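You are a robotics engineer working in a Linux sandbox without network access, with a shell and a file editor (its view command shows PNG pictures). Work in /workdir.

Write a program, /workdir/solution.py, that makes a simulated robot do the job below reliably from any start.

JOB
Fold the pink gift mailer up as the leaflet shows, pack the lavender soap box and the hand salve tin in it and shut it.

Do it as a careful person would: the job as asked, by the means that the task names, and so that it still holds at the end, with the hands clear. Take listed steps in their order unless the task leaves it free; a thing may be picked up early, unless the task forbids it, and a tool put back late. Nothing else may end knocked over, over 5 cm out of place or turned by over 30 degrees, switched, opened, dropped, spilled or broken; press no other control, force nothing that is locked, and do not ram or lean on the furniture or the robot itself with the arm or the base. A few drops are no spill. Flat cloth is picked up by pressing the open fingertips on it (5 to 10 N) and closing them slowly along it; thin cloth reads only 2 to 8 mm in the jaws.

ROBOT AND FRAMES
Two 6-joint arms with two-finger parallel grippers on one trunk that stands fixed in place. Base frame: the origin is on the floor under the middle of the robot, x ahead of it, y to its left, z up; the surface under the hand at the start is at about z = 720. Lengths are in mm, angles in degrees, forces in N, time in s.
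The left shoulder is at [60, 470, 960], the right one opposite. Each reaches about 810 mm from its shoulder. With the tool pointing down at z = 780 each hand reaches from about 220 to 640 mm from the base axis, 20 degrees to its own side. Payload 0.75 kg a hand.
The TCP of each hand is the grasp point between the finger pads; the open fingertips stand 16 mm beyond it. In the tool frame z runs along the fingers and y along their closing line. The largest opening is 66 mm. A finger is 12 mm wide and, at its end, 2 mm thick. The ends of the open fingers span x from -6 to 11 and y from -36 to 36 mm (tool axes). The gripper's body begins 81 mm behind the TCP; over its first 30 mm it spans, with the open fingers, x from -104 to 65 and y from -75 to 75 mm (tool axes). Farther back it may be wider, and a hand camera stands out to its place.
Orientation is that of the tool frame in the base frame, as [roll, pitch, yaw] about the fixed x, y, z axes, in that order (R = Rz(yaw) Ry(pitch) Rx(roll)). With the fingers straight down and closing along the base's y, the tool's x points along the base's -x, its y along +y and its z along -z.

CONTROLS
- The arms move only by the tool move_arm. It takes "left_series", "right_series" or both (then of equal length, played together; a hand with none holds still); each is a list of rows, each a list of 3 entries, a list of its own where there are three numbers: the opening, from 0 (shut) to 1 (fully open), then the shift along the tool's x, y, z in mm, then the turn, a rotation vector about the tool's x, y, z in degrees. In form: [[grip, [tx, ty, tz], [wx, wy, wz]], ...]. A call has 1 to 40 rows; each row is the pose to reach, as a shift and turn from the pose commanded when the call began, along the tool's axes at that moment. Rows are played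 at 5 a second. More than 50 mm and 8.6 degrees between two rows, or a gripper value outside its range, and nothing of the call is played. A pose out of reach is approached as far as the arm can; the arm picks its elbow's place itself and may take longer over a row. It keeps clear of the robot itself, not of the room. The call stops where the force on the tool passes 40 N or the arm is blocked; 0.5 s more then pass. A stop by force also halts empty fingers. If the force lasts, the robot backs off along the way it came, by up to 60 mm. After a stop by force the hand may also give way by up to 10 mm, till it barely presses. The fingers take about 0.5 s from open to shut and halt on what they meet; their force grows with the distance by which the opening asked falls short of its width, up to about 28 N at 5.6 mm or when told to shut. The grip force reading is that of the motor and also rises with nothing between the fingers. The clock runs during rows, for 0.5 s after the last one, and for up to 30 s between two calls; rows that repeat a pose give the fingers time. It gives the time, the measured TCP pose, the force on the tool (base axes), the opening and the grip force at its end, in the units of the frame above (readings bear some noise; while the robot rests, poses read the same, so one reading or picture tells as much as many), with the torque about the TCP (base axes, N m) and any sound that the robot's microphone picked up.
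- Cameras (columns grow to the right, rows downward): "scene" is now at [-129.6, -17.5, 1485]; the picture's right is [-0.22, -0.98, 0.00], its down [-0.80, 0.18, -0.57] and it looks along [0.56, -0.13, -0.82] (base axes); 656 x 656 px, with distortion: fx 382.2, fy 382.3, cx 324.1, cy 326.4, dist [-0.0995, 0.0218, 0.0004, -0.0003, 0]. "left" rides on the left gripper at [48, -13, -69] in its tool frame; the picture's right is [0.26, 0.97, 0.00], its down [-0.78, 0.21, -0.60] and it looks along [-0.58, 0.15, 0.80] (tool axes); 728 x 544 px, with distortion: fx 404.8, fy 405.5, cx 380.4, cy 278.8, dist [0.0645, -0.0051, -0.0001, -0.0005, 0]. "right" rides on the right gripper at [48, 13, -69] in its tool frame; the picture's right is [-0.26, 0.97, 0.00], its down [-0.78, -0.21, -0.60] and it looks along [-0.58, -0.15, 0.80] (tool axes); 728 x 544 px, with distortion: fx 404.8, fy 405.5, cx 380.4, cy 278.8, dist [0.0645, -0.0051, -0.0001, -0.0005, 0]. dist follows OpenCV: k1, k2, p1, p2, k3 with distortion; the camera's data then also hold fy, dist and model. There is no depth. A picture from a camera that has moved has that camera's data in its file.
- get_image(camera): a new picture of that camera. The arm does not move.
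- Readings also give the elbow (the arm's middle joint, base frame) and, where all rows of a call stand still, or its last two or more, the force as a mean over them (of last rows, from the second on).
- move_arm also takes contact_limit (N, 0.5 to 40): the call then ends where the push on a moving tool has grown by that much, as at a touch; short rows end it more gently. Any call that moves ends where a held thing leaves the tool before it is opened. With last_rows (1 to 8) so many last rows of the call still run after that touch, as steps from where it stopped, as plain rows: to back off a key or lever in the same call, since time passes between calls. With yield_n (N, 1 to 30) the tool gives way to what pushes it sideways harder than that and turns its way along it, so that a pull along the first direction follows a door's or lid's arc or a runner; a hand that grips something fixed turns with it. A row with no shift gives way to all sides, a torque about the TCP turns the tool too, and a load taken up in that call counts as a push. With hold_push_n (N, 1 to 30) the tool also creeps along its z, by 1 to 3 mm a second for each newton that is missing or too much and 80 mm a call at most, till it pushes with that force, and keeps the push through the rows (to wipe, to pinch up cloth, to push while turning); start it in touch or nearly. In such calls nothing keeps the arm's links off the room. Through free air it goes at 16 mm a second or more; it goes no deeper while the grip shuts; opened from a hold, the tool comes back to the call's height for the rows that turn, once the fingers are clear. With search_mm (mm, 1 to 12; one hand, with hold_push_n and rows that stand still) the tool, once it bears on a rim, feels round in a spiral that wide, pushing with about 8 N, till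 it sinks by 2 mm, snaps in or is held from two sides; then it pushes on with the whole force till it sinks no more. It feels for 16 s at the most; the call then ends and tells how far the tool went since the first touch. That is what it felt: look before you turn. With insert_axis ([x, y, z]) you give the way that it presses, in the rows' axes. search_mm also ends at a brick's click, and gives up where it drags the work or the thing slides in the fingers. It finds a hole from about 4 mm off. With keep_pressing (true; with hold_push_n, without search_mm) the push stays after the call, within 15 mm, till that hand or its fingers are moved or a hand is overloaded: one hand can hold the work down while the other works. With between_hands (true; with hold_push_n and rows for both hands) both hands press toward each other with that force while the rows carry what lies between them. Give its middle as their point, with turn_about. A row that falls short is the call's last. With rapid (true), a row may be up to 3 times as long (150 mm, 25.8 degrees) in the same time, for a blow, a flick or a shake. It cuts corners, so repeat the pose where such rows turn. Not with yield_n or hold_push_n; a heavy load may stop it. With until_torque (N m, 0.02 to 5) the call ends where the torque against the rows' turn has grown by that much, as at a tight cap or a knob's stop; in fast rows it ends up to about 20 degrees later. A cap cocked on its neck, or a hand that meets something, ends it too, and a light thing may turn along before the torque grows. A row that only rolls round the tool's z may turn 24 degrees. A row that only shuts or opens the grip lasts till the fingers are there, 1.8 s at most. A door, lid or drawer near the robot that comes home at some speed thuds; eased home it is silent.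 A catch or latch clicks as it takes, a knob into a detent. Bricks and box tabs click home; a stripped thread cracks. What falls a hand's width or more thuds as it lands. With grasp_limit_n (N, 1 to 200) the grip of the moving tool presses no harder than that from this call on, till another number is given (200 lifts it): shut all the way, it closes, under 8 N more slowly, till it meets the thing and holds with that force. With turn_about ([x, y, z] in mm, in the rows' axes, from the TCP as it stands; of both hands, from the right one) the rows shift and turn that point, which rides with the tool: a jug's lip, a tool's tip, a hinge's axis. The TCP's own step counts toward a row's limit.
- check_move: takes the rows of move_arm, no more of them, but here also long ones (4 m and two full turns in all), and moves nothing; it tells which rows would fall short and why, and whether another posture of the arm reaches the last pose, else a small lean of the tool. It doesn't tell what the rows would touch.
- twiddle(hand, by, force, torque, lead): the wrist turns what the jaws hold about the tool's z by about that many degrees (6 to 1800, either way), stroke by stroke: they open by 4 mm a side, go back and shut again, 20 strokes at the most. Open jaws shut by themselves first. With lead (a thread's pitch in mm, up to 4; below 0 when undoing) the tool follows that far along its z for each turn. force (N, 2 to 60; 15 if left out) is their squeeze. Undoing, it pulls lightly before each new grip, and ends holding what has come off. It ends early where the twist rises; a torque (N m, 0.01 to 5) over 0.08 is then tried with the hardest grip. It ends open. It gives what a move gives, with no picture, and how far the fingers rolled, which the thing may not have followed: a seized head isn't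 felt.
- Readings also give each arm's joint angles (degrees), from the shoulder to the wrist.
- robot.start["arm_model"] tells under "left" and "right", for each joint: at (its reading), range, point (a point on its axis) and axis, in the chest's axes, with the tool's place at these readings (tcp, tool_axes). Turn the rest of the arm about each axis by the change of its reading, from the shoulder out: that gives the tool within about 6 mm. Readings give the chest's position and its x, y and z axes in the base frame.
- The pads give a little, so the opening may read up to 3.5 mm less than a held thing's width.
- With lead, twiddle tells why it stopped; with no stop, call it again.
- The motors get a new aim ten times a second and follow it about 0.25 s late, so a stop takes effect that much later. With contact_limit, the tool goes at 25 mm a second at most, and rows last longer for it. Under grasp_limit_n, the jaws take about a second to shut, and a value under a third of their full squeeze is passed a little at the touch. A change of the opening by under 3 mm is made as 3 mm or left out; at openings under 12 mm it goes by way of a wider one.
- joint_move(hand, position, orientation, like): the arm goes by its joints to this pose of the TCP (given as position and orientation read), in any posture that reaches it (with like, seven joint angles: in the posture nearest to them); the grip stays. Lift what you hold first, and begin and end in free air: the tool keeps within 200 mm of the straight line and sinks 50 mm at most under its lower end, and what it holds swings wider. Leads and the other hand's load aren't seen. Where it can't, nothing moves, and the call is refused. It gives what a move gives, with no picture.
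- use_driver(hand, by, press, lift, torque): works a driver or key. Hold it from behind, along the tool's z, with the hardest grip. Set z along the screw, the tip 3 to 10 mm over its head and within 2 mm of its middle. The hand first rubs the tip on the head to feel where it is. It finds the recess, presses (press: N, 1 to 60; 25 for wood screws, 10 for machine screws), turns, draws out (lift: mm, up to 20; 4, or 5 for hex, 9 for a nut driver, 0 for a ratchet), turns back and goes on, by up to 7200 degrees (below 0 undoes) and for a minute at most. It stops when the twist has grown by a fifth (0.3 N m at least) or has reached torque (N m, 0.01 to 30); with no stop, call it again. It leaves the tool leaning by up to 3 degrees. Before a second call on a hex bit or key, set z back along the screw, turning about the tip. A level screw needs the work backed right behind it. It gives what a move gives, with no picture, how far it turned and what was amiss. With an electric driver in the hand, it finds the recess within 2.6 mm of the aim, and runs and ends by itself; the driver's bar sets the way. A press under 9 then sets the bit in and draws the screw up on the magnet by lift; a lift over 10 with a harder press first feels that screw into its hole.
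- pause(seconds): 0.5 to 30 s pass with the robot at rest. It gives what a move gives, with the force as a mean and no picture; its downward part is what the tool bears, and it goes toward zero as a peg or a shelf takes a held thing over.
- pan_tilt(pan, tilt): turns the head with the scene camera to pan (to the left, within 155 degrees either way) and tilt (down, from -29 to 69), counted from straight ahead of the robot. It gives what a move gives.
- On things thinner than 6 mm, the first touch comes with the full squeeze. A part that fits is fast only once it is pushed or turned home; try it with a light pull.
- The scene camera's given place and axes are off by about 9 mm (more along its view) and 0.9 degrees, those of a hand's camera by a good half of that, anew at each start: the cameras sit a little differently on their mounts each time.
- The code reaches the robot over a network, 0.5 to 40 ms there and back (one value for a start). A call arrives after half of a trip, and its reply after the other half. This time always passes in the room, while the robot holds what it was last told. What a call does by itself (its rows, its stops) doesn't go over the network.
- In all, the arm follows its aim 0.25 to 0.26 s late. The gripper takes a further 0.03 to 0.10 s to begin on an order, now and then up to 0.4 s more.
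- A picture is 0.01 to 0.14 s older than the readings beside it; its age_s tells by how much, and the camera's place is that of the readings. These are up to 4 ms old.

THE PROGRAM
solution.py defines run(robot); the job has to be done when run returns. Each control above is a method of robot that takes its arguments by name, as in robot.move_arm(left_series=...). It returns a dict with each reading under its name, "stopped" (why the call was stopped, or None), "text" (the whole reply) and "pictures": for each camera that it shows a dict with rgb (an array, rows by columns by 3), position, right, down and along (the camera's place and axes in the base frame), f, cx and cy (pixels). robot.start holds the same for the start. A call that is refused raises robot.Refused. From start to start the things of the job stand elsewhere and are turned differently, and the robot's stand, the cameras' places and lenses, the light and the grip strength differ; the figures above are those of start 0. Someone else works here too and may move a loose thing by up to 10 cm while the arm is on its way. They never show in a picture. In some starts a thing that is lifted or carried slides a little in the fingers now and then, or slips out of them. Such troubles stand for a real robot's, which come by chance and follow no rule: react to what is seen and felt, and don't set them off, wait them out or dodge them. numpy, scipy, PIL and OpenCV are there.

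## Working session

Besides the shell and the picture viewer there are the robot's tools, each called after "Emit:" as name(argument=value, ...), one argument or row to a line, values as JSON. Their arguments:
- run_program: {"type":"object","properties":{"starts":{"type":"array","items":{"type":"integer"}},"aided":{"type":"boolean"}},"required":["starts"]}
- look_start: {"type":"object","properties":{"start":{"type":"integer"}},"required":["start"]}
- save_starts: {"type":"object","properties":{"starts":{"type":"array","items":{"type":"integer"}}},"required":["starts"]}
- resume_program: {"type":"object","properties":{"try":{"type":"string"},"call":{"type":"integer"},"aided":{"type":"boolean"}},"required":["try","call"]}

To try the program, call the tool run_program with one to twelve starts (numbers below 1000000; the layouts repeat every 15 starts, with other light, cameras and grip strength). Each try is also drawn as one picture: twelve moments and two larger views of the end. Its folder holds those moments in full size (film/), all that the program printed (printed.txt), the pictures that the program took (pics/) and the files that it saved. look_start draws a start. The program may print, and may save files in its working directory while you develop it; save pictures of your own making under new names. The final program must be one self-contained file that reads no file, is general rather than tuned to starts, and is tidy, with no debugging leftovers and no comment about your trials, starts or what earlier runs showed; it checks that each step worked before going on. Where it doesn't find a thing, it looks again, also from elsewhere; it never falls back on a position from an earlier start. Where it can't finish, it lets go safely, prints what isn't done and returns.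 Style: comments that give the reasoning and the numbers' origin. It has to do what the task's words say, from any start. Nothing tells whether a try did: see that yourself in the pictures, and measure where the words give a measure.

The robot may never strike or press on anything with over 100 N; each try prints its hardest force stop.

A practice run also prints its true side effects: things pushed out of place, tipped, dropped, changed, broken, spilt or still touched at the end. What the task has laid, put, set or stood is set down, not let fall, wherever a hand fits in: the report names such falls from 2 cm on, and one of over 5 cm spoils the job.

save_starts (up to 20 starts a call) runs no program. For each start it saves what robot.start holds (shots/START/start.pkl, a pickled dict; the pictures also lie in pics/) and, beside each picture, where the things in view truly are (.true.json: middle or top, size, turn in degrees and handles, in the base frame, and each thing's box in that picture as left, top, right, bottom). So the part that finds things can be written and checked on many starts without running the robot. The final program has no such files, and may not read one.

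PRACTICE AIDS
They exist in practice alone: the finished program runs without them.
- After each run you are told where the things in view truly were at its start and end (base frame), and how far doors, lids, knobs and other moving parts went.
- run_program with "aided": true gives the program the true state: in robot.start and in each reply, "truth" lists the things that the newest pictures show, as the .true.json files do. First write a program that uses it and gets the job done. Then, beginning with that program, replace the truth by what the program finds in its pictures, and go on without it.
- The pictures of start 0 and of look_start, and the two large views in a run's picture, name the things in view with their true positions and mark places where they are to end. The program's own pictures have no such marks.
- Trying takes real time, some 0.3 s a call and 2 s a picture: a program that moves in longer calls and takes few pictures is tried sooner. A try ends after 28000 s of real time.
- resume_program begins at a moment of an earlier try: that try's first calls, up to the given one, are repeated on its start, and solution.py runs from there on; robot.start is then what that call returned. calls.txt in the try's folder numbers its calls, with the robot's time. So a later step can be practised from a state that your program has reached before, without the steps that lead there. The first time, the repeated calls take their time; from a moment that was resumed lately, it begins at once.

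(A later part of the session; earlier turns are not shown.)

```bash
cd /workdir && cat src/g_pack.py dev/harness.py dev/build.py dev/e25.py dev/e26.py
```

```text
class Packer(Folder):
    def pack(self, name, u):
        arm, m = self.right, self.mailer
        centre, yaw = self.find(name)
        placing = self.tool((0, -sin(20), cos(20)), (1, 0, 0), (0, -1, 0))
        def ease(R):
            q = arm.joints(centre, R, 1)
            return -np.inf if q is None else min(q[4], 40) - 0.1 * np.abs(q - arm.joints(m.at(u, 0, 90), placing, 1)).sum()
        turns = range(0, 360, 30) if yaw is None else (yaw - m.yaw - 90, yaw - m.yaw + 90)
        R = max((rot(turn * Z) @ placing for turn in turns), key=ease)
        tip = centre + 6 * Z + 8 * R[:, 2] * vec(1, 1, 0)
        self.play({arm: self.reach(arm, tip, R, 1.0, 70 * Z)})
        T(self, "at", arm)
        self.go(arm, (None, None, 0.0), (), (), (), grasp_limit_n=8)
        T(self, "gripped", arm)
        height = arm.pose()[0][2] - centre[2]
        spot = m.at(u, -5, CARD + height)
        self.go(arm, (tip + 25 * Z,), (m.at(190, -10, 45 + height), placing), (m.at(150, -10, 85 + height),),
                (spot + 82 * Z,), step=25)
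        T(self, "over", arm)
        self.go(arm, (spot + 8 * Z,), step=15)
        self.go(arm, (spot, None, None, -2 * Z), (), step=3)
        T(self, "down", arm, pic=True)
        spot = arm.pose()[0] - m.way(np.sign(u), 0, 0) * 2
        self.go(arm, (spot, None, (arm.width + 7) / OPENING, 0), (spot + 85 * Z,), step=15, grasp_limit_n=200)
        self.go(arm, (m.at(240, -30, 120),))
        T(self, "packed", arm)

    def pinch_lid(self, arm):
        s, m = -arm.side, self.mailer
        R = self.tool((s * cos(15), 0, sin(15)), (0, 1, 0), (0, 0, -1))
        self.play({arm: self.reach(arm, m.on("lid", 54 * s, 166, CARD / 2), R, 0.5, -100 * R[:, 2])})
        self.go(arm, (None, None, 0.0), (), (None, None, None, -8 * Z))

    def sweep(self, arm, panel, crease, out, R, off, seconds):
        """Fold a flap of the held lid right over with one finger, and squeeze it against the other."""
        m = self.mailer
        A, t = m.frame("lid")
        hinge, o, n = t + A @ vec(*crease, CARD / 2), A @ vec(*out, 0), A[:, 2]
        def at(along, ahead, opening, force=2.0):
            normal = unit(n * along - o * ahead)
            return hinge + along * o + (ahead - opening / 2) * n, R, opening / OPENING, force * normal
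        self.play({arm: self.reach(arm, *at(36, -22, 10)[:3], off)})
        for a, stage in ((45, ((36, 0, 25), (36, 18, 42), (32, 37, 58))), (90, ((18, 46, 64), (2, 48, 64))),
                         (150, ((-20, 43, 56), (-35, 26, 34)))):
            self.go(arm, *[at(*k) for k in stage], step=10)
            T(self, f"{panel} {a}", arm, expect={panel: a}, pic=True)
        self.go(arm, (hinge - 36 * o + n * CARD / 2, None, 0.0, 0), (), ())
        self.take(self.robot.pause(seconds=seconds))
        T(self, f"{panel} squeezed", arm, expect={panel: 178})
        def release():
            self.go(arm, at(-33, 30, 45, 0), at(-15, 47, 64, 0), at(10, 48, 64, 0), at(30, 45, 64, 0), step=12)
            self.go(arm, (arm.goal[0] + off,))
        return release

    def fold_flaps(self):
        m, right, left = self.mailer, self.right, self.left
        def beside(arm):
            return self.tool((-arm.side * cos(15), 0, sin(15)), (0, 1, 0), (0, 0, -1))
        self.pinch_lid(left)
        T(self, "pinched", left)
        R = self.tool((0.7, 0, 0.7), (0, 1, 0), (-1, 0, 0))
        self.sweep(right, "tuck", (0, 236.6), (0, 1), R, m.way(1, 0, 0.3) * 130, 28)()
        self.update()
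        T(self, "tuck left", right, expect={"tuck": 94})
        mark(self, "tuck")
        release = self.sweep(right, "right wing", (81.7, 190), (1, 0), beside(right), m.way(1, 0, 0.2) * 60, 0.5)
        self.go(right, (None, None, None, -8 * Z))
        self.go(left, (None, None, None, 0), (None, None, 0.5), (left.goal[0] - 110 * left.goal[1][:, 2],))
        self.sweep(left, "left wing", (-81.7, 190), (-1, 0), beside(left), m.way(-1, 0, 0.2) * 60, 8)()
        release()
        self.update()
        T(self, "flaps", right, left, expect={"tuck": 94, "left wing": 94, "right wing": 94}, pic=True)

    def shut(self):
        arm, other, m = self.right, self.left, self.mailer
        self.press(other, -88, -35, self.tool((-sin(55), 0, cos(55)), (0, 1, 0), (1, 0, 1)), force=10, w=65.8)
        R = self.tool((0.55, 0, 0.83), (0, 1, 0), (-1, 0, 0))
        A = self.tool((-0.85, -0.37, 0.37), (0, 0, 1), (0, -1, 0))
        def lid(angle, gap=0.0, force=1.0):
            f = m.folded({"lid": angle})
            n = f.frame("lid")[0][:, 2]
            return (f.on("lid", 15, np.interp(angle, (0, 90), (222, 208)), -gap - np.interp(angle, (0, 30, 90), (9, 4, 3))),
                    R, 0.0, force * n)
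        def tuck(angle, fold, force, gap=0.0):
            return self.poke(A, "tuck", -25, 262, {"lid": angle, "tuck": fold}, force, gap)
        self.play({arm: self.reach(arm, *lid(0, 14)[:3], 55 * Z)})
        self.go(arm, *[lid(a) for a in (0, 10, 20, 30, 40, 48, 54)], step=6)
        T(self, "lid 54", arm, other, expect={"lid": 54, "tuck": 104}, pic=True)
        self.let_go(other, (m.at(-115, -80, 100),), tuck(54, 104, 0, 35))
        T(self, "before", arm, other, expect={"lid": 54, "tuck": 104}, pic=True)
        self.go(other, tuck(54, 104, 0, 4), tuck(54, 120, 1), step=6)
        T(self, "pushed", arm, other, expect={"lid": 54, "tuck": 120}, pic=True)
        self.both([tuck(a, fold, 1) for a, fold in ((58, 120), (62, 118), (66, 114), (69, 110))],
                  [lid(a) for a in (58, 62, 66, 69)], step=10)
        T(self, "in", arm, other, expect={"lid": 69, "tuck": 110}, pic=True)
        self.go(other, tuck(69, 104, 0, 15), (m.at(-150, -80, 140),))
        self.go(arm, lid(76), lid(82), lid(88), step=6)
        T(self, "lid 88", arm, expect={"lid": 88}, pic=True)
        mark(self, "lid88")
        for f in (4, 8):
            self.go(arm, lid(90, 0, f), ())
            T(self, f"press {f}", arm, expect={"lid": 90})
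        self.take(self.robot.pause(seconds=10))
        self.let_go(arm, (arm.goal[0] + 60 * Z,))
        T(self, "free", arm)

    def find(self, name):
        self.scene()
        t = self.robot.truth.get(name) or {"centre": (311, -372), "yaw": -88} if "soap" in name else self.robot.truth.get(name) or {"centre": (404, -375)}
        return vec(*(t["centre"][:2] + self.toff[:2]), 724), t["yaw"] if "soap" in name else None


import pickle, time, sys
np.set_printoptions(precision=1, suppress=True, linewidth=220)
class Spy:
    def __init__(s, robot, n=0):
        s.r=robot; s.start=robot.start; s.Refused=robot.Refused; s.n=n; s.truth={}; s.job=None
    def __getattr__(s, name):
        f=getattr(s.r,name)
        def call(**kw):
            r=f(**kw); s.n+=1
            for t in r.get('truth') or []: s.truth[t['name'].replace('pink gift mailer ','')]=dict(t,n=s.n)
            if name!='move_arm' and 'heard' in r['text']: print('   MSG',s.n,name,[l for l in r['text'].split('\n') if 'heard' in l])
            if name=='move_arm':
                for l in r['text'].split('\n'):
                    if not l.startswith(('time','left_','right_','chest','head','left joints','right joints')): print('   MSG',s.n,l[:200])
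            if name=='get_image' and s.job is not None:
                c=kw['camera']; j=s.job; arm=getattr(j,c) if c!='scene' else None
                pickle.dump(dict(pic=r['pictures'][c],cam=c,pose=arm.camera() if arm else getattr(j,'scene_pose',None),truth=r.get('truth'),hands=[(*a.pose(),a.width) for a in j.arms],mailer=(lambda m:(m.x,m.y,m.yaw,dict(m.folds)))(j.mailer) if getattr(j,'mailer',None) else None),open(f'p{s.n:03d}_{c}.pkl','wb'))
                cv2.imwrite(f'p{s.n:03d}_{c}.png',r['pictures'][c]['rgb'][...,::-1])
            return r
        return call
def dump(o):
    if isinstance(o,Mailer): return ('M',o.x,o.y,o.yaw,o.folds)
    return o
def mark(j,name):
    st={k:dump(v) for k,v in j.__dict__.items() if k not in('robot','arms','left','right','reply')}
    pickle.dump((j.robot.n,st,[a.__dict__ for a in j.arms]),open(f'state_{name}.pk','wb')); print('MARK',name,'call',j.robot.n,'t',j.reply.get('time'))
def begin(robot):
    if not RESUME:
        j=Packer(Spy(robot))
    else:
        n,st,arms=pickle.loads(RESUME); j=Packer.__new__(Packer); j.robot=Spy(robot,n); j.arms=(Arm.__new__(Arm),Arm.__new__(Arm)); j.left,j.right=j.arms
        for a,d in zip(j.arms,arms): a.push=np.zeros(3); a.bearing=np.zeros(3); a.__dict__.update(d); a.log=[]
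        for k,v in st.items(): setattr(j,k,Mailer(*v[1:]) if isinstance(v,tuple) and len(v) and isinstance(v[0],str) and v[0]=='M' else v)
        j.reply=robot.start
    j.robot.job=j; JOB.append(j)
    return j
SHORT={'front wall':'F','back wall':'B','lid':'lid','tuck flap':'tuck','right front ear':'rfe','right back ear':'rbe','left front ear':'lfe','left back ear':'lbe','right outer wall':'rO','right wall top':'rT','right inner wall':'rI','left outer wall':'lO','left wall top':'lT','left inner wall':'lI','right lid wing':'rW','left lid wing':'lW'}
def mine(k): return k.replace(' wall top',' top').replace(' wall','').replace(' flap','').replace('lid wing','wing')
def true_mailer(j):
    """the truth, carried into the calibrated frame"""
    t=j.robot.truth; P=[];Q=[]; old=getattr(j,'tfolds',{}); j.tfolds=old=old|{mine(k):t[k]['now'] for k in SHORT if k in t}
    if 'pink gift mailer' not in t: return j.mailer
    b=t['pink gift mailer']
    for k in('right back ear','left back ear','right lid wing','left lid wing','right front ear','left front ear'):
        w='front wall' if 'front' in k else 'back wall'
        if k in t and w in t and t[k]['n']>t[w]['n'] and not b['tilt'] and abs(old.get('lid',0))<2 and t[w]['now']>40:
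            a=rot(-b['yaw']*Z)@t[k]['axis']; a=a*np.sign(a[2]); t[w]=dict(t[w],n=t[k]['n'],now=np.degrees(np.arctan2(a[2],a[1]*(-1 if 'front' in k else 1)))); old[mine(w)]=t[w]['now']
    n=t['pink gift mailer']['n']; m0=Mailer(0,0,0,old)
    for k in SHORT:
        if k in t and t[k]['n']==n and mine(k) in('front','back','right outer','left outer'):
            P.append(m0.on(mine(k),*PANELS[mine(k)][1],1.35)[:2]); Q.append(t[k]['pivot'][:2])
    b=t['pink gift mailer']; P=np.array(P+[(0,0)]); Q=np.array(Q+[b['centre'][:2]])
    f=least_squares(lambda x:np.r_[(P@rot(x[2]*Z)[:2,:2].T+x[:2]-Q).ravel(),x[2]-b['yaw']],[*b['centre'][:2],b['yaw']]).x
    if not hasattr(j,'toff'): j.toff=vec(j.mailer.x,j.mailer.y,j.mailer.yaw)-f
    return Mailer(*(f+j.toff),old)
LAST={}; JOB=[]; SHOTS=[]; DRY=False
def T(j,tag='',*arms,pic=False,expect=None):
    t=j.robot.truth; b=t.get('pink gift mailer'); n=j.robot.n; M=j.mailer
    m=true_mailer(j) if b else (M.folded(expect) if expect else M)
    if DRY and tag in('released','front','tuck left','flaps'): j.mailer=m
    s=f"[{n}] {tag}: "+' '.join(f"{v}={t[k]['now']:.0f}" for k,v in SHORT.items() if k in t and abs(t[k]['now']-LAST.get(k,0))>.9); LAST.update({k:t[k]['now'] for k in SHORT if k in t and abs(t[k]['now']-LAST.get(k,0))>.9})
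    if b: s+=f" | off {(M.R.T@(m.at(0,0)-M.at(0,0)))[:2]} {m.yaw-M.yaw:.1f}"+(f" tilt {b['tilt']} z {b['centre'][2]}" if b['tilt'] or b['centre'][2]>722 else '')
    H=[(*a.pose(),a.width) for a in j.arms]
    for a in arms:
        i=j.arms.index(a)
        if DRY: s+=f" | {a.name[0]} q {a.q.round().astype(int)} "+' '.join(clash(m,*H[i],1.0,H[1-i])); continue
        s+=f" | {a.name[0]} miss {(M.R.T@(a.pose()[0]-a.goal[0])).round()} F {(M.R.T@a.force).round()} w {a.width:.0f} ".replace('. ',' ').replace('.]',']')+' '.join(clash(m,*H[i],1.0,H[1-i]))
    print(' '.join(s.split()))
    if pic:
        im=np.vstack([draw(m,H,e,330,.8) for e in ((0.01,-1,.05),(1,.3,.7))]); cv2.putText(im,f'{n} {tag}',(3,15),0,.5,(0,0,0)); SHOTS.append(im)
        S=SHOTS[-10:]; S=S+[S[0]*0]*(-len(S)%5 if len(S)>5 else 0); cv2.imwrite('views.png',np.vstack([np.hstack(S[i:i+5]) for i in range(0,len(S),5)]))
import sys,glob,pickle
exp=sys.argv[1]; res=None
if len(sys.argv)>2:
    res=open(glob.glob(f'/workdir/runs/{sys.argv[2]}*/state_{sys.argv[3]}.pk')[0],'rb').read(); print('resume',glob.glob(f'/workdir/runs/{sys.argv[2]}*/state_{sys.argv[3]}.pk')[0],'call',pickle.loads(res)[0])
s=''.join(open(f).read() for f in sorted(glob.glob('/workdir/src/[a-y]_*.py')))+f'RESUME={res!r}\n'+open('/workdir/dev/geo.py').read()+open('/workdir/dev/harness.py').read()+open(f'/workdir/dev/{exp}.py').read()
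s+='''
_run=run
def run(robot):
    try: _run(robot)
    except Failed as e:
        if DRY: raise
        import traceback; print('FAILED',e,[(x.name,x.lineno) for x in traceback.extract_tb(e.__traceback__)][1:-2]); mark(JOB[0],'crash')
'''
compile(s,'solution.py','exec'); open('/workdir/solution.py','w').write(s)
def run(robot):
    j=begin(robot)
    j.go(j.left,(j.left.goal[0]+vec(0,150,30),))
    j.update(); print(j.toff)
    j.pack('lavender soap box',-26); j.update(); print(j.robot.truth.get('lavender soap box'))
    j.pack('hand salve tin',31); j.update(); print(j.robot.truth.get('lavender soap box'),j.robot.truth.get('hand salve tin'));  mark(j,'packed')
    j.fold_flaps(); mark(j,'flaps')
def run(robot):
    j=begin(robot)

    j.both([(j.left.goal[0]+vec(-30,60,40),)],[(j.right.goal[0]+vec(0,-40,110),)])
    j.shut(); j.go(j.right,(j.right.goal[0]+vec(0,-150,40),))
    for k in range(2):
        j.robot.pause(seconds=5); j.update(); print({k:j.mailer.folds[k] for k in('tuck','left wing','right wing','lid')})
    mark(j,'shut')
```

```bash
cd /workdir && cat src/c_vision.py src/d_calib.py src/e_job.py dev/geo.py dev/dry.py dev/mont.py; ls runs/058_start5 runs/058_start5/film; cat runs/058_start5/printed.txt
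```

```text
# ---------------------------------------------------------------- pictures


def axes_of(picture):
    u, _, vt = np.linalg.svd(np.column_stack([picture["right"], picture["down"], picture["along"]]))
    return u @ vt


class View:
    """A picture with its camera's pose and the colour maps that the fits use."""

    def __init__(self, picture, pose=None):
        self.rgb = np.asarray(picture["rgb"])
        self.f = vec(picture["f"], picture.get("fy", picture["f"]))
        self.c = vec(picture["cx"], picture["cy"])
        self.dist = np.array(picture.get("dist", np.zeros(5)), float)
        self.pose = pose or (np.array(picture["position"], float), axes_of(picture))
        smooth = cv2.GaussianBlur(self.rgb.astype(np.float32), (0, 0), 0.8)
        r, g, b = np.moveaxis(smooth, -1, 0)
        # The card has about as much blue as green; wood and bamboo have far less.
        self.blue = b
        self.pink = ((b > 0.9 * g) & (r > 1.15 * g) & (r > 110)).astype(np.uint8)
        # Wide dark areas are the robot; the card's dark cut edges are too thin to count.
        dark = cv2.morphologyEx((smooth.max(-1) < 85).astype(np.uint8), cv2.MORPH_OPEN, np.ones((11, 11)))
        self.hidden = cv2.dilate(dark, np.ones((11, 11)))
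        self.hidden[:4] = self.hidden[-4:] = self.hidden[:, :4] = self.hidden[:, -4:] = 1

    def project(self, points, pose=None):
        C, R = pose or self.pose
        P = (points - C) @ R
        xy = P[..., :2] / np.maximum(P[..., 2:], 1e-3)
        x, y = xy[..., 0], xy[..., 1]
        k1, k2, p1, p2 = self.dist[:4]
        r = np.minimum(x * x + y * y, 3.0)
        k = 1 + k1 * r + k2 * r * r
        bent = np.stack([x * k + 2 * p1 * x * y + p2 * (r + 2 * x * x),
                         y * k + 2 * p2 * x * y + p1 * (r + 2 * y * y)], -1)
        return bent * self.f + self.c

    def on_plane(self, pixels, z):
        K = np.array([[self.f[0], 0, self.c[0]], [0, self.f[1], self.c[1]], [0, 0, 1]])
        xy = cv2.undistortPoints(np.asarray(pixels, float).reshape(-1, 1, 2), K, self.dist).reshape(-1, 2)
        C, R = self.pose
        rays = np.column_stack([xy, np.ones(len(xy))]) @ R.T
        return C + rays * ((z - C[2]) / rays[:, 2:])

    def sample(self, image, pixels, order=0, outside=0):
        return map_coordinates(image, [pixels[..., 1], pixels[..., 0]], order=order, cval=outside)

    def find_edges(self, points, along, outward, reach):
        """For points on the card's outline: where the pink ends, within reach pixels across the edge."""
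        at = self.project(points)
        t = self.project(points + 0.5 * along) - at
        n = np.stack([t[:, 1], -t[:, 0]], 1) / (np.linalg.norm(t, axis=1, keepdims=True) + 1e-9)
        n *= np.sign(((self.project(points + 0.5 * outward) - at) * n).sum(1, keepdims=True))
        s = np.arange(-reach - 3, reach + 3.01, 0.5)
        line = at[:, None] + n[:, None] * s[:, None]
        blue, hidden = self.sample(self.blue, line, 1), self.sample(self.hidden, line, outside=1)
        drop = np.zeros_like(blue)
        drop[:, 6:-6] = (blue[:, 4:-8] - blue[:, 8:-4]) * self.sample(self.pink, line)[:, :-12]
        drop[hidden > 0] = 0
        i, j = np.arange(len(at)), np.clip((drop * np.exp(-0.5 * (s / reach) ** 2)).argmax(1), 1, len(s) - 2)
        before, peak, after = drop[i, j - 1], drop[i, j], drop[i, j + 1]
        finer = np.clip(0.5 * (before - after) / (before - 2 * peak + after - 1e-6), -1, 1)
        seen = (hidden[:, len(s) // 2] == 0) & ((points - self.pose[0]) @ self.pose[1][:, 2] > 20)
        return seen, seen & (peak > 22), at + n * (s[j] + 0.5 * finer)[:, None], n


# ---------------------------------------------------------------- the mailer

TABLE = 720.0
CARD = 2.7
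# The die line in the mailer's own frame (mm): origin in the middle of the floor, u to the right,
# v toward the lid. Each panel: parent, a point on its crease, the crease's axis, and its outline,
# anticlockwise. Panels of the left side are mirror images of those of the right.
EAR = [(89.75, 62.3), (141, 62.3), (144.8, 66.4), (144.9, 104), (119.7, 118), (89.75, 120)]
HALF = {
    "back ear": ("back", (89.75, 0), -Y, EAR),
    "front ear": ("front", (89.75, 0), -Y, [(u, -v) for u, v in EAR[::-1]]),
    "outer": ("floor", (93.2, 0), -Y, [(93.2, -60.4), (156.3, -60.4), (156.3, 60.4), (93.2, 60.4)]),
    "top": ("outer", (156.3, 0), -Y, [(156.3, -56.6), (163.1, -56.3), (163.1, 56.3), (156.3, 56.6)]),
    "inner": ("top", (163.1, 0), -Y, [(163.1, -56.3), (224.1, -53.4), (224.1, 53.4), (163.1, 56.3)]),
    "wing": ("lid", (81.7, 0), -Y, [(81.7, 124), (96.1, 127.8), (108, 135.8), (117.9, 146.1), (127.3, 158.8),
                                    (136, 173.3), (136.1, 211.4), (81.7, 230.6)]),
}
PANELS = {
    "floor": (None, (0, 0), X, [(-93.2, -59.1), (93.2, -59.1), (93.2, 59.1), (-93.2, 59.1)]),
    "front": ("floor", (0, -59.1), -X, [(-89.75, -121.9), (-11, -121.9), (-7.5, -114), (0, -111), (7.5, -114),
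                                        (11, -121.9), (89.75, -121.9), (89.75, -59.1), (-89.75, -59.1)]),
    "back": ("floor", (0, 59.1), X, [(-89.75, 59.1), (89.75, 59.1), (89.75, 122.1), (-89.75, 122.1)]),
    "lid": ("back", (0, 122.1), X, [(-81.7, 122.1), (81.7, 122.1), (81.7, 236.6), (-81.7, 236.6)]),
    "tuck": ("lid", (0, 236.6), X, [(-77.5, 236.6), (77.5, 236.6), (77.5, 276.5), (71.4, 287.6), (60.1, 293.8),
                                    (-60.1, 293.8), (-71.4, 287.6), (-77.5, 276.5)]),
}
for _side, _s in (("right", 1), ("left", -1)):
    for _name, (_parent, _at, _axis, _outline) in HALF.items():
        PANELS[f"{_side} {_name}"] = (f"{_side} {_parent}" if _parent in HALF else _parent, (_s * _at[0], 0),
                                      _s * _axis, [(_s * u, v) for u, v in _outline[::_s]])
SLOTS = [[(a * 86.65 + du, b * 31 + dv) for du, dv in ((-2.15, -12.3), (-2.15, 12.3), (2.15, 12.3), (2.15, -12.3))]
         for a in (1, -1) for b in (1, -1)]


def inside_blank(points):
    return np.array([any(cv2.pointPolygonTest(np.float32(p[3]), (float(u), float(v)), False) >= 0
                         for p in PANELS.values()) for u, v in points])


def cut_edges(spacing=3.5):
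    """Points along the blank's cut edges: panel, place, direction along the edge and out of the card."""
    out = []
    for name, outline in [(n, p[3]) for n, p in PANELS.items()] + [("floor", s) for s in SLOTS]:
        for a, b in zip(outline, outline[1:] + outline[:1]):
            a, d = vec(*a, 0), vec(*b, 0) - vec(*a, 0)
            count = int(np.linalg.norm(d) / spacing)
            normal = np.cross(unit(d), Z)
            for k in range(count):
                p = a + d * (k + 1) / (count + 1)
                on_tab = abs(p[0]) > 224 and 17 < abs(p[1]) < 45
                if not on_tab and (outline in SLOTS or not inside_blank([(p + normal)[:2]])[0]):
                    out.append((name, p, unit(d), normal))
    return [np.array(column) for column in zip(*out)]


EDGE_PANEL, EDGE_AT, EDGE_ALONG, EDGE_OUT = cut_edges()


class Mailer:
    """Where the mailer lies and how far each crease is folded (degrees)."""

    def __init__(self, x, y, yaw, folds=None):
        self.x, self.y, self.yaw = x, y, yaw
        self.folds = dict.fromkeys(list(PANELS)[1:], 0.0) | (folds or {})
        self.R = rot(yaw * Z)

    def at(self, u, v, w=0.0):
        return vec(self.x, self.y, TABLE) + self.R @ vec(u, v, w)

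    def frame(self, panel):
        """Turn and shift that take a panel's points from the die line to where they are now."""
        parent, (u, v), axis, _ = PANELS[panel]
        if parent is None:
            return self.R, self.at(0, 0)
        R, t = self.frame(parent)
        turn, pivot = rot(self.folds[panel] * axis), vec(u, v, CARD / 2)
        return R @ turn, t + R @ (pivot - turn @ pivot)

    def on(self, panel, u, v, w=0.0):
        R, t = self.frame(panel)
        return t + R @ vec(u, v, w)

    def folded(self, folds):
        return Mailer(self.x, self.y, self.yaw, self.folds | folds)

    def toward(self, to, step):
        """Places on the way to another, about step mm apart at the side walls."""
        d = vec(to.x - self.x, to.y - self.y, to.yaw - self.yaw)
        n = int(max(np.hypot(*d[:2]), 2 * abs(d[2])) / step) + 1
        return [Mailer(*(vec(self.x, self.y, self.yaw) + d * k / n), self.folds) for k in range(1, n + 1)]

    def way(self, u, v, w):
        return self.R @ unit([u, v, w])

    def flat_edges(self):
        return (EDGE_AT + CARD * Z) @ self.R.T + self.at(0, 0), EDGE_ALONG @ self.R.T, EDGE_OUT @ self.R.T


def outline_score(view, points, outward, margin):
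    """How well pink lies inside these edge points and not outside them."""
    score = 0
    for sign in (1, -1):
        pixels = view.project(points - sign * margin * outward)
        score = score + sign * ((view.sample(view.pink, pixels) - 0.5)
                                * (1 - view.sample(view.hidden, pixels, outside=1))).sum(-1)
    return score


def search_flat(view, around, shifts, turns, margin):
    """The best of a grid of places for the flat blank."""
    grid = np.array([(dx, dy, 0) for dx in shifts for dy in shifts], float)
    best = -np.inf, None
    for turn in turns:
        points, _, outward = Mailer(around.x, around.y, around.yaw + turn).flat_edges()
        scores = outline_score(view, points[::4] + grid[:, None], outward[::4], margin)
        k = scores.argmax()
        if scores[k] > best[0]:
            best = scores[k], Mailer(around.x + grid[k, 0], around.y + grid[k, 1], around.yaw + turn)
    return best[1]


def fit_camera(view, mailer, reaches):
    """Moves the view's camera till the flat blank's outline fits; gives the count of edge points that agree."""
    points, along, outward = mailer.flat_edges()
    for reach in reaches:
        seen, found, edge, n = view.find_edges(points, along, outward, reach)
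        if found.sum() < 40:
            return 0
        C, R = view.pose

        def misses(x):
            pixels = view.project(points[found], (C + x[:3], rot(x[3:]) @ R))
            return np.r_[((pixels - edge[found]) * n[found]).sum(1), 0.02 * x[:3], 0.1 * x[3:]]

        fit = least_squares(misses, np.zeros(6), loss="cauchy", f_scale=reach / 4)
        view.pose = C + fit.x[:3], rot(fit.x[3:]) @ R
    good = (np.abs(fit.fun[:-6]) < 0.7).sum()
    return good if good > 0.6 * seen.sum() else 0


def locate_camera(view, mailer, span=40):
    """The camera's true pose from a picture of the flat blank, starting from the pose that it has."""
    seeming = search_flat(view, mailer, np.arange(-span, span + 1, span / 8), np.linspace(-1, 1, 7) * span / 6, 4)
    turn = mailer.R @ seeming.R.T
    view.pose = mailer.at(0, 0) + turn @ (view.pose[0] - seeming.at(0, 0)), turn @ view.pose[1]
    return fit_camera(view, mailer, (14, 12, 10, 8, 5, 3, 3))


def find_blank(view):
    """Rough place of the flat blank anywhere in a picture."""
    rows, columns = np.nonzero(cv2.morphologyEx(view.pink, cv2.MORPH_OPEN, np.ones((7, 7))))
    spots = view.on_plane(np.column_stack([columns, rows])[::20], TABLE + CARD) if len(rows) else np.zeros((0, 3))
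    spots = spots[np.linalg.norm(spots[:, :2], axis=1) < 800]
    if len(spots) < 100:
        return None
    mailer = Mailer(*np.median(spots[:, :2], axis=0), 0.0)
    mailer = search_flat(view, mailer, np.arange(-135, 136, 9), np.arange(-180, 180, 5), 9)
    return search_flat(view, mailer, np.arange(-12, 13, 3), np.arange(-5, 5.1, 1), 5)


# ---------------------------------------------------------------- calibration

# How large each of an arm's errors is likely to be (degrees and mm), in the order of Arm.errors.
ERROR_SIZES = vec(1, 1, 1, 2.5, 1.5, 1.5, 4, 4, 3, 0.3, 0.3, 3.5, 3.5, 3.5, 0.35, 0.35, 0.35)
# Hand attitudes from which the blank is viewed: lean toward the other arm, lean toward the robot,
# roll. They spread over the attitudes that the job uses, so that every joint's error shows.
SURVEY = [(20, 20, 0), (10, 25, -55), (45, 15, -30), (50, -10, 30), (40, 25, 70), (20, -10, 130), (-5, 0, 90),
          (0, 5, 30)]
# Corners of the gripper's rail, cameras and wrist, in the tool frame.
BODY = np.array([(x, y, z) for x in (-37, 33) for y in (-77, 77) for z in (-77, -103)]
                + [(67, y, z) for y in (-25, 25) for z in (-72, -97)]
                + [(x, y, z) for x, z in ((-120, -120), (-96, -93), (-75, -142)) for y in (-32, 32)]
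                + [(x, y, -200) for x in (-40, 40) for y in (-30, 30)], float)
# The deck that carries the arms ends at x = 160 and z = 822; the robot keeps 13 mm more away from it.
DECK_X, DECK_Z = 180.0, 840.0


def attitude(arm, inward, back, roll):
    return rot(-arm.side * inward * X) @ rot(back * Y) @ rot(-arm.side * roll * Z) @ DOWN


def clear_of_deck(tip, R):
    points = tip + (BODY - TIP) @ R.T
    return not ((points[:, 0] < DECK_X + 5) & (points[:, 2] < DECK_Z + 10)).any()


def viewpoint(arm, target, R, distance):
    """Fingertip place from which the hand's camera sees target in its picture's free upper middle."""
    ray = R @ arm.mount[1] @ unit([0, -0.15, 1])
    return target - distance * ray - R @ (arm.mount[0] - TIP)


def fit_errors(arms, shots, mailer):
    """Fits the arms' errors and the blank's place to shots: (arm, joints, camera pose in the mailer's frame)."""
    def unpack(x):
        return dict(zip(arms, x[3:].reshape(-1, 17))), Mailer(*x[:3])

    def misses(x):
        errors, m = unpack(x)
        out = []
        for arm, q, (C, R) in shots:
            tip, (c, A) = arm.pose(q, errors[arm])[0], arm.camera(q, errors[arm])
            turn = m.R @ R @ A.T
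            # The miss is taken at the fingertips, where it matters; a picture is good to 0.3 mm and 0.08 degrees.
            out += [(m.at(*C) + turn @ (tip - c) - tip) / 0.3, rotvec(turn) / 0.08]
        return np.concatenate(out + [e / ERROR_SIZES for e in errors.values()])

    start = np.concatenate([[mailer.x, mailer.y, mailer.yaw]] + [arm.errors for arm in arms])
    fit = least_squares(misses, start, loss="soft_l1", f_scale=3.0, x_scale="jac", max_nfev=30)
    errors, mailer = unpack(fit.x)
    for arm in arms:
        q = arm.joints(*arm.goal, arm.q)
        arm.errors = errors[arm]
        arm.goal = arm.pose(q)
    return mailer, 0.3 * np.linalg.norm(fit.fun[:6 * len(shots)].reshape(-1, 6)[:, :3], axis=1)


class Job(Hands):
    def look(self, arm):
        return View(self.robot.get_image(camera=arm.name)["pictures"][arm.name], arm.camera())

    def scene(self):
        return View(self.robot.get_image(camera="scene")["pictures"]["scene"])

    def home(self, arm):
        return vec(330, 300 * arm.side, 930), DOWN, 1.0

    def calibrate(self):
        for arm in self.arms:
            self.set_joints(arm, arm.q)
        self.both([self.home(self.left)], [self.home(self.right)])
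        self.mailer = find_blank(self.scene())
        shots = []
        for arm in self.arms:
            for angles in SURVEY:
                R = attitude(arm, *angles)
                for distance in (230, 260, 290):
                    tip = viewpoint(arm, self.mailer.at(0, 20), R, distance)
                    if tip[2] > 790 and clear_of_deck(tip, R) and arm.joints(tip, R, arm.q) is not None:
                        break
                else:
                    print("no view", angles)
                    continue
                self.go(arm, (tip, R))
                view = self.look(arm)
                good = locate_camera(view, self.mailer)
                if good > 100:
                    m = self.mailer
                    shots.append((arm, arm.q, (m.R.T @ (view.pose[0] - m.at(0, 0)), m.R.T @ view.pose[1])))
                else:
                    print("bad view", angles, good)
            self.go(arm, self.home(arm))
        self.mailer, misses = fit_errors(self.arms, shots, self.mailer)
        print("calibrated", misses.round(1), self.left.errors.round(1), self.right.errors.round(1))


from scipy.spatial import ConvexHull
def _box(x,y,z): return np.array([(a,b,c) for a in x for b in y for c in z],float)
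def pieces(width):
    """convex pieces of the gripper, tool frame relative to TIP"""
    out={}
    for s in (1,-1):
        h=width/2
        out['f+' if s>0 else 'f-']=np.array([(x,s*(h+y),z) for x,y,z in [(-3,0,16),(9,0,16),(-3,2,16),(9,2,16),(-27,4,-50),(30,4,-50),(-27,30,-50),(30,30,-50),(-27,4,-78),(30,4,-78),(-27,36,-78),(30,36,-78)]],float)
    out['rail']=_box((-37,32),(-75,75),(-78,-102)); out['d405']=np.array([(x,y,z) for y in(-30,30) for x,z in((-118,-120),(-95,-94),(-65,-115),(-75,-140),(-20,-125),(-20,-140))],float)
    out['cube']=_box((40,66),(-25,25),(-74,-97)); out['wrist']=_box((-30,35),(-35,35),(-102,-215))
    return {k:v-TIP for k,v in out.items()}
_H={}
def hulls(width):
    k=round(width)
    if k not in _H: _H[k]={n:(P,ConvexHull(P).equations,ConvexHull(P).simplices) for n,P in pieces(k).items()}
    return _H[k]
def _grid(o):
    o=np.float32(o); P=[(u,v) for u in np.arange(o[:,0].min(),o[:,0].max(),4) for v in np.arange(o[:,1].min(),o[:,1].max(),4) if cv2.pointPolygonTest(o,(float(u),float(v)),False)>=0]
    P+=[a+(b-a)*t for a,b in zip(o,np.roll(o,-1,0)) for t in np.arange(0,1,2/np.linalg.norm(b-a))]
    return np.column_stack([np.array(P),np.full(len(P),CARD/2)])
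GRID={n:_grid(p[3]) for n,p in PANELS.items()}
def clash(m,tip,R,width,margin=0,other=None):
    out=[]
    for n,G in GRID.items():
        A,t=m.frame(n); P=(G@A.T+t-tip)@R
        for k,(V,E,_) in hulls(width).items():
            d=(P@E[:,:3].T+E[:,3]).max(1).min()-CARD/2
            if d<margin: out.append(f'{k}/{n}:{d:.0f}')
    for k,(V,E,_) in hulls(width).items():
        W=V@R.T+tip
        if W[:,2].min()-TABLE<margin: out.append(f'{k}/table:{W[:,2].min()-TABLE:.0f}')
        if other:
            S=np.concatenate([W+(np.roll(W,i,0)-W)*t for i in range(1,len(W)//2+1) for t in(0,.25,.5,.75)])
            for k2,(V2,E2,_) in hulls(other[2]).items():
                d=(((S-other[0])@other[1])@E2[:,:3].T+E2[:,3]).max(1).min()
                if d<20: out.append(f'{k}/OTHER {k2}:{d:.0f}')
    return out
def draw(m,hands,eye=(0.5,-1,0.6),size=420,scale=1.05):
    e=m.R@unit(eye); r=unit(np.cross(Z,e)); u=np.cross(e,r); c=m.at(0,0,70); im=np.full((size,size,3),235,np.uint8); zb=np.full((size,size),-1e9); yy,xx=np.mgrid[:size,:size]
    def poly(P,col,edge):
        Q=np.column_stack([size/2+scale*(P-c)@r,size/2-scale*(P-c)@u,(P-c)@e]); n=np.cross(Q[1]-Q[0],Q[-1]-Q[0])
        if abs(n[2])<1e-6: return
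        k=np.zeros((size,size),np.uint8); cv2.fillPoly(k,[np.int32(Q[:,:2].round())],1)
        if edge: cv2.polylines(k,[np.int32(Q[:,:2].round())],True,2)
        z=np.clip(Q[0,2]-(n[0]*(xx-Q[0,0])+n[1]*(yy-Q[0,1]))/n[2],Q[:,2].min(),Q[:,2].max()); ok=(k>0)&(z>zb-.5); zb[ok]=z[ok]
        sh=.55+.45*abs(unit(np.cross(P[1]-P[0],P[-1]-P[0]))@unit([.3,.5,1])); im[ok]=np.array(col)*sh; im[ok&(k==2)]=(60,40,90)
    for n,p in PANELS.items(): poly(np.array([m.on(n,*q,CARD/2) for q in p[3]]),(200,170,255),True)
    for (tip,R,w),col in zip(hands,((200,140,90),(110,170,110))):
        for V,E,S in hulls(w).values():
            for s in S: poly(V[s]@R.T+tip,col,False)
    return im
"""Kinematic dry run of solution.py (resume builds only): checks reach and row limits."""
import runpy,pickle,os,sys,numpy as np
from scipy.spatial.transform import Rotation
g=runpy.run_path('/workdir/solution.py'); os.makedirs('/tmp/dry',exist_ok=True); os.chdir('/tmp/dry')
G=g['run'].__globals__; G['DRY']=True
for k in ('BAND','BAND_LOADED','SAG','GIVE'): G[k]=G[k]*0
g=G
st=pickle.load(open('/workdir/shots/12/start.pkl','rb'))
class Fake:
    class Refused(Exception): pass
    def __init__(s):
        n,_,arms=pickle.loads(g['RESUME']); s.arms={}; s.t=0
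        for d in arms:
            a=g['Arm'].__new__(g['Arm']); a.bearing=np.zeros(3); a.__dict__.update(d); s.arms[a.name]=a
        s.start=s.reply()
    def reply(s):
        r=dict(stopped=None,text='time',pictures=st['pictures'],time=s.t,truth=[])
        for n,a in s.arms.items():
            p,R=a.nominal(a.q); r[n+'_position']=p; r[n+'_orientation']=Rotation.from_matrix(R).as_euler('xyz',degrees=True)
            r[n+'_joint angles']=np.insert(a.q,2,0); r[n+'_gripper_width']=round(66*a.grip,1); r[n+'_wrist_force']=[0,0,0]; r[n+'_finger_force']=0; r[n+'_wrist_torque']=[0,0,0]
        return r
    def move_arm(s,**kw):
        for n,a in s.arms.items():
            if n+'_series' not in kw: continue
            p0,R0=a.command; last=(p0,R0)
            for grip,t,w in kw[n+'_series']:
                p,R=p0+R0@np.array(t),R0@g['rot'](w)
                assert g['rows_for'](last,(p,R),50,8.6)==1,'row too long'
                q=a.solve(p,R,a.q); last=(p,R)
                if np.abs(q-a.q).max()>25: print('  DRY big joint step',n,(q-a.q).round(),q.round())
                a.way=np.clip(a.way+(q-a.q)/.125,-1,1); a.q=q+g['SAG']*a.torques(q,np.zeros(3))[0]; a.grip=grip
                tip,A=a.pose()
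                if not g['clear_of_deck'](tip,A): print('  DRY deck',n,tip.round())
                low=(tip+(g['BODY']-g['TIP'])@A.T)[:,2].min()
                if low<724: print('  DRY body low',n,tip.round(),low.round())
            a.command=last; k=len(kw[n+'_series'])
        s.t+=.5+.2*k
        return s.reply()
    def get_image(s,camera): return s.reply()
    def pause(s,seconds): return s.reply()
    def pan_tilt(s,**kw): return s.reply()
    def joint_move(s,hand,position,orientation,like=None):
        a=s.arms[hand]; a.command=(np.array(position),Rotation.from_euler('xyz',orientation,degrees=True).as_matrix()); a.q=a.solve(*a.command,a.q if like is None else np.delete(like,2)); return s.reply()
if '-q' in sys.argv: g['run'].__globals__['T']=lambda *a,**k:None
f=Fake()
try: g['run'](f)
except G['Failed'] as e:
    import traceback; print('FAILED',e,[(x.name,x.lineno) for x in traceback.extract_tb(e.__traceback__)][1:-2]); tb=e.__traceback__
    while tb.tb_next: tb=tb.tb_next
    l=tb.tb_frame.f_locals
    if 'near' in l and 'tip' in l: a=l.get('arm',l['self']); print('near',l['near'],'solve',a.solve(l['tip']-l['R']@G['TIP'],l['R'],l['near'] if l['near'] is not None else 1))
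    sys.exit()
if 1: print('dry ok, time',round(f.t))
import sys
from PIL import Image, ImageDraw
def mont(files,cols=2,scale=1.0,out='/workdir/pics/m.png',rot=False,crop=None):
    ims=[Image.open(f).convert('RGB') for f in files]
    if crop: ims=[i.crop(crop) for i in ims]
    ims=[i.rotate(180) if rot else i for i in ims]
    ims=[i.resize((int(i.width*scale),int(i.height*scale)),Image.LANCZOS) for i in ims]
    w=max(i.width for i in ims);h=max(i.height for i in ims)
    W=Image.new('RGB',(cols*w,((len(ims)+cols-1)//cols)*h))
    for k,(i,f) in enumerate(zip(ims,files)):
        ImageDraw.Draw(i).text((3,3),f.split('/')[-1],fill=(255,255,0)); W.paste(i,((k%cols)*w,(k//cols)*h))
    W.save(out)
if __name__=='__main__':
    a=sys.argv[1:]; rot='-r' in a; a=[x for x in a if x!='-r']
    mont(a[2:],int(a[0]),float(a[1]),rot=rot)
runs/058_start5:
calls.txt
film
film.png
p269_scene.pkl
p269_scene.png
p271_scene.pkl
p271_scene.png
pics
printed.txt
solution.py
state_lid88.pk
state_shut.pk
views.png

runs/058_start5/film:
00_466s.png
01_517s.png
02_517s.png
03_545s.png
04_567s.png
05_567s.png
06_597s.png
07_597s.png
08_623s.png
09_629s.png
10_629s.png
11_629s.png
   press left h -0.2 slant -0.5 -> -0.7 F [-1.1 -0.1 12.2]
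[257] lid 54: F=90 B=91 lid=47 tuck=104 rO=90 rT=93 rI=87 lO=90 lT=92 lI=87 rW=103 lW=103 | off [ 1.9 -3.8] -2.3 | r miss [-1 2 2] F [-2 4 1] w 0 f-/lid:-0 | l miss [ 1 2 -0] F [ 0 -1 11] w 0 f+/left outer:1 f-/left outer:1 f+/left top:-0 f-/left top:-0
[258] before: lid=45 | off [ 3. -8.9] -3.5 | r miss [-2 1 2] F [-2 2 0] w 0 f-/lid:-0 | l miss [-2 -1 0] F [-3 -1 2] w 0
[259] pushed: lid=47 tuck=115 | off [ 3.3 -5.1] -6.8 | r miss [-2 1 2] F [-1 4 0] w 0 f+/lid:0 f-/lid:0 | l miss [ 2 -4 -0] F [-3 -4 3] w 0 f+/tuck:0 f-/tuck:1
[260] in: lid=68 | off [ 3.4 -1.5] -9.3 | r miss [-3 -2 -3] F [-1 -0 5] w 0 f+/lid:1 f-/lid:1 | l miss [-2 4 -0] F [-0 1 1] w 0 f+/tuck:1 f-/tuck:-0
[262] lid 88: lid=88 tuck=103 | off [ 3.4 -1.5] -9.3 | r miss [-3 -3 -3] F [-1 -0 5] w 0 f+/lid:-0 f-/lid:-0
MARK lid88 call 262 t 602.1
[263] press 4: lid=92 tuck=101 | off [ 4.4 -2.3] -9.3 | r miss [-2 -4 -5] F [ 1 -1 6] w 0 f+/lid:-0 f-/lid:-0
[264] press 8: | off [ 4.4 -2.3] -9.3 | r miss [-2 -4 -5] F [ 1 -1 7] w 0 f+/lid:-0 f-/lid:-0
[266] free: lid=57 tuck=104 | off [ 4.2 -2.3] -9.4 | r miss [-3 -2 -3] F [-1 1 -3] w 0
{'tuck': 103.9, 'left wing': 102.5, 'right wing': 103.1, 'lid': 57.3}
{'tuck': 103.9, 'left wing': 102.5, 'right wing': 103.1, 'lid': 57.3}
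MARK shut call 271 t 617.8
```

```bash
cd /workdir && ls runs/058_start5/ runs/ | head -120; cat shots/5/pics/000_scene.true.json | python3 -c "
import json,sys
d=json.load(sys.stdin)
for t in (d if isinstance(d,list) else d.get('things',d)):
    print(t)
" | cut -c1-400
```

```text
runs/:
002_start1
003_start12
004_start12
005_start12
006_start12
007_start12
007_start5
008_start12
009_start12
010_start12
011_start12
011_start5
012_start12
013_start12
014_start12
015_start12
016_start12
017_start12
018_start12
019_start12
020_start5
021_start5
022_start5
023_start5
024_start5
025_start5
026_start5
027_start5
028_start5
029_start5
030_start5
031_start5
032_start5
033_start5
034_start5
035_start5
036_start5
037_start5
038_start5
039_start5
040_start5
041_start5
042_start5
043_start5
044_start5
045_start5
046_start5
047_start5
048_start5
049_start5
050_start5
051_start5
052_start5
053_start5
054_start5
055_start5
056_start5
057_start5
058_start5

runs/058_start5/:
calls.txt
film
film.png
p269_scene.pkl
p269_scene.png
p271_scene.pkl
p271_scene.png
pics
printed.txt
solution.py
state_lid88.pk
state_shut.pk
views.png
{'name': 'pink gift mailer', 'centre': [302.0, -43.0, 721.0], 'size': [186.0, 118.0, 3.0], 'yaw': -125.0, 'tilt': 0, 'foot_top_z': [720.0, 723.0], 'box': [267, 317, 356, 374]}
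{'name': 'lavender soap box', 'centre': [311.0, -372.0, 733.0], 'size': [75.0, 50.0, 19.0], 'yaw': -88.0, 'tilt': 0, 'foot_top_z': [724.0, 743.0], 'box': [420, 313, 455, 337]}
{'name': 'pink gift mailer inside', 'top': [306.0, -45.0, 723.0], 'size': [142.0, 91.0], 'yaw': -125.0}
{'name': 'hand salve tin', 'centre': [404.0, -375.0, 732.0], 'size': [49.0, 49.0, 17.0], 'yaw': -92.0, 'tilt': 0, 'foot_top_z': [724.0, 741.0], 'box': [417, 288, 437, 305]}
{'name': 'pink gift mailer left outer wall', 'centre': [374.0, 59.0, 721.0], 'moves': 'turns', 'axis': [0.82, -0.58, 0.0], 'pivot': [356.0, 33.0, 721.0], 'now': -0.0, 'shut_open': [90.0, 0.0], 'box': [245, 309, 290, 353]}
{'name': 'pink gift mailer back wall', 'centre': [376.0, -95.0, 721.0], 'moves': 'turns', 'axis': [-0.58, -0.82, 0.0], 'pivot': [351.0, -77.0, 721.0], 'now': -0.0, 'shut_open': [90.0, 0.0], 'box': [291, 301, 364, 343]}
{'name': 'pink gift mailer left back ear', 'centre': [442.0, 1.0, 721.0], 'handles': [[451.0, 20.0, 721.0]], 'moves': 'turns', 'axis': [0.82, -0.58, 0.0], 'pivot': [429.0, -22.0, 721.0], 'now': 0.0, 'shut_open': [90.0, 0.0], 'box': [274, 298, 302, 317]}
{'name': 'pink gift mailer left wall top', 'centre': [394.0, 88.0, 721.0], 'moves': 'turns', 'axis': [0.82, -0.58, 0.0], 'pivot': [392.0, 85.0, 721.0], 'now': 0.0, 'shut_open': [90.0, 0.0], 'box': [244, 309, 269, 342]}
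{'name': 'pink gift mailer front wall', 'centre': [229.0, 9.0, 721.0], 'moves': 'turns', 'axis': [0.58, 0.82, 0.0], 'pivot': [254.0, -9.0, 721.0], 'now': 0.0, 'shut_open': [90.0, 0.0], 'box': [254, 353, 315, 381]}
{'name': 'pink gift mailer left front ear', 'centre': [296.0, 103.0, 721.0], 'handles': [[312.0, 118.0, 721.0]], 'moves': 'turns', 'axis': [0.82, -0.58, 0.0], 'pivot': [280.0, 83.0, 721.0], 'now': -0.0, 'shut_open': [90.0, 0.0], 'box': [239, 347, 267, 373]}
{'name': 'pink gift mailer left inner wall', 'centre': [414.0, 116.0, 721.0], 'handles': [[428.0, 135.0, 721.0]], 'moves': 'turns', 'axis': [0.82, -0.58, 0.0], 'pivot': [396.0, 90.0, 721.0], 'now': 0.0, 'shut_open': [90.0, 0.0], 'box': [225, 301, 267, 341]}
{'name': 'pink gift mailer left lid wing', 'centre': [510.0, -61.0, 721.0], 'handles': [[533.0, -49.0, 721.0]], 'moves': 'turns', 'axis': [0.82, -0.58, 0.0], 'pivot': [495.0, -78.0, 721.0], 'now': 0.0, 'shut_open': [90.0, 0.0], 'box': [296, 273, 322, 301]}
{'name': 'pink gift mailer lid', 'centre': [449.0, -146.0, 721.0], 'moves': 'turns', 'axis': [-0.58, -0.82, 0.0], 'pivot': [402.0, -113.0, 721.0], 'now': -0.0, 'shut_open': [90.0, 0.0], 'box': [305, 273, 377, 324]}
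{'name': 'pink gift mailer right outer wall', 'centre': [230.0, -145.0, 721.0], 'moves': 'turns', 'axis': [-0.82, 0.58, 0.0], 'pivot': [249.0, -119.0, 721.0], 'now': -0.0, 'shut_open': [90.0, 0.0], 'box': [343, 344, 379, 370]}
{'name': 'pink gift mailer right back ear', 'centre': [308.0, -189.0, 721.0], 'handles': [[293.0, -204.0, 721.0]], 'moves': 'turns', 'axis': [-0.82, 0.58, 0.0], 'pivot': [325.0, -169.0, 721.0], 'now': 0.0, 'shut_open': [90.0, 0.0], 'box': [355, 325, 380, 350]}
{'name': 'outer shower door', 'centre': [168.0, -645.0, 944.0], 'handles': [[415.0, -602.0, 1050.0]], 'moves': 'slides', 'axis': [-1.0, 0.0, 0.0], 'now': 0.0, 'shut_open': [0.0, 580.0], 'box': [473, -15, 664, 517]}
```

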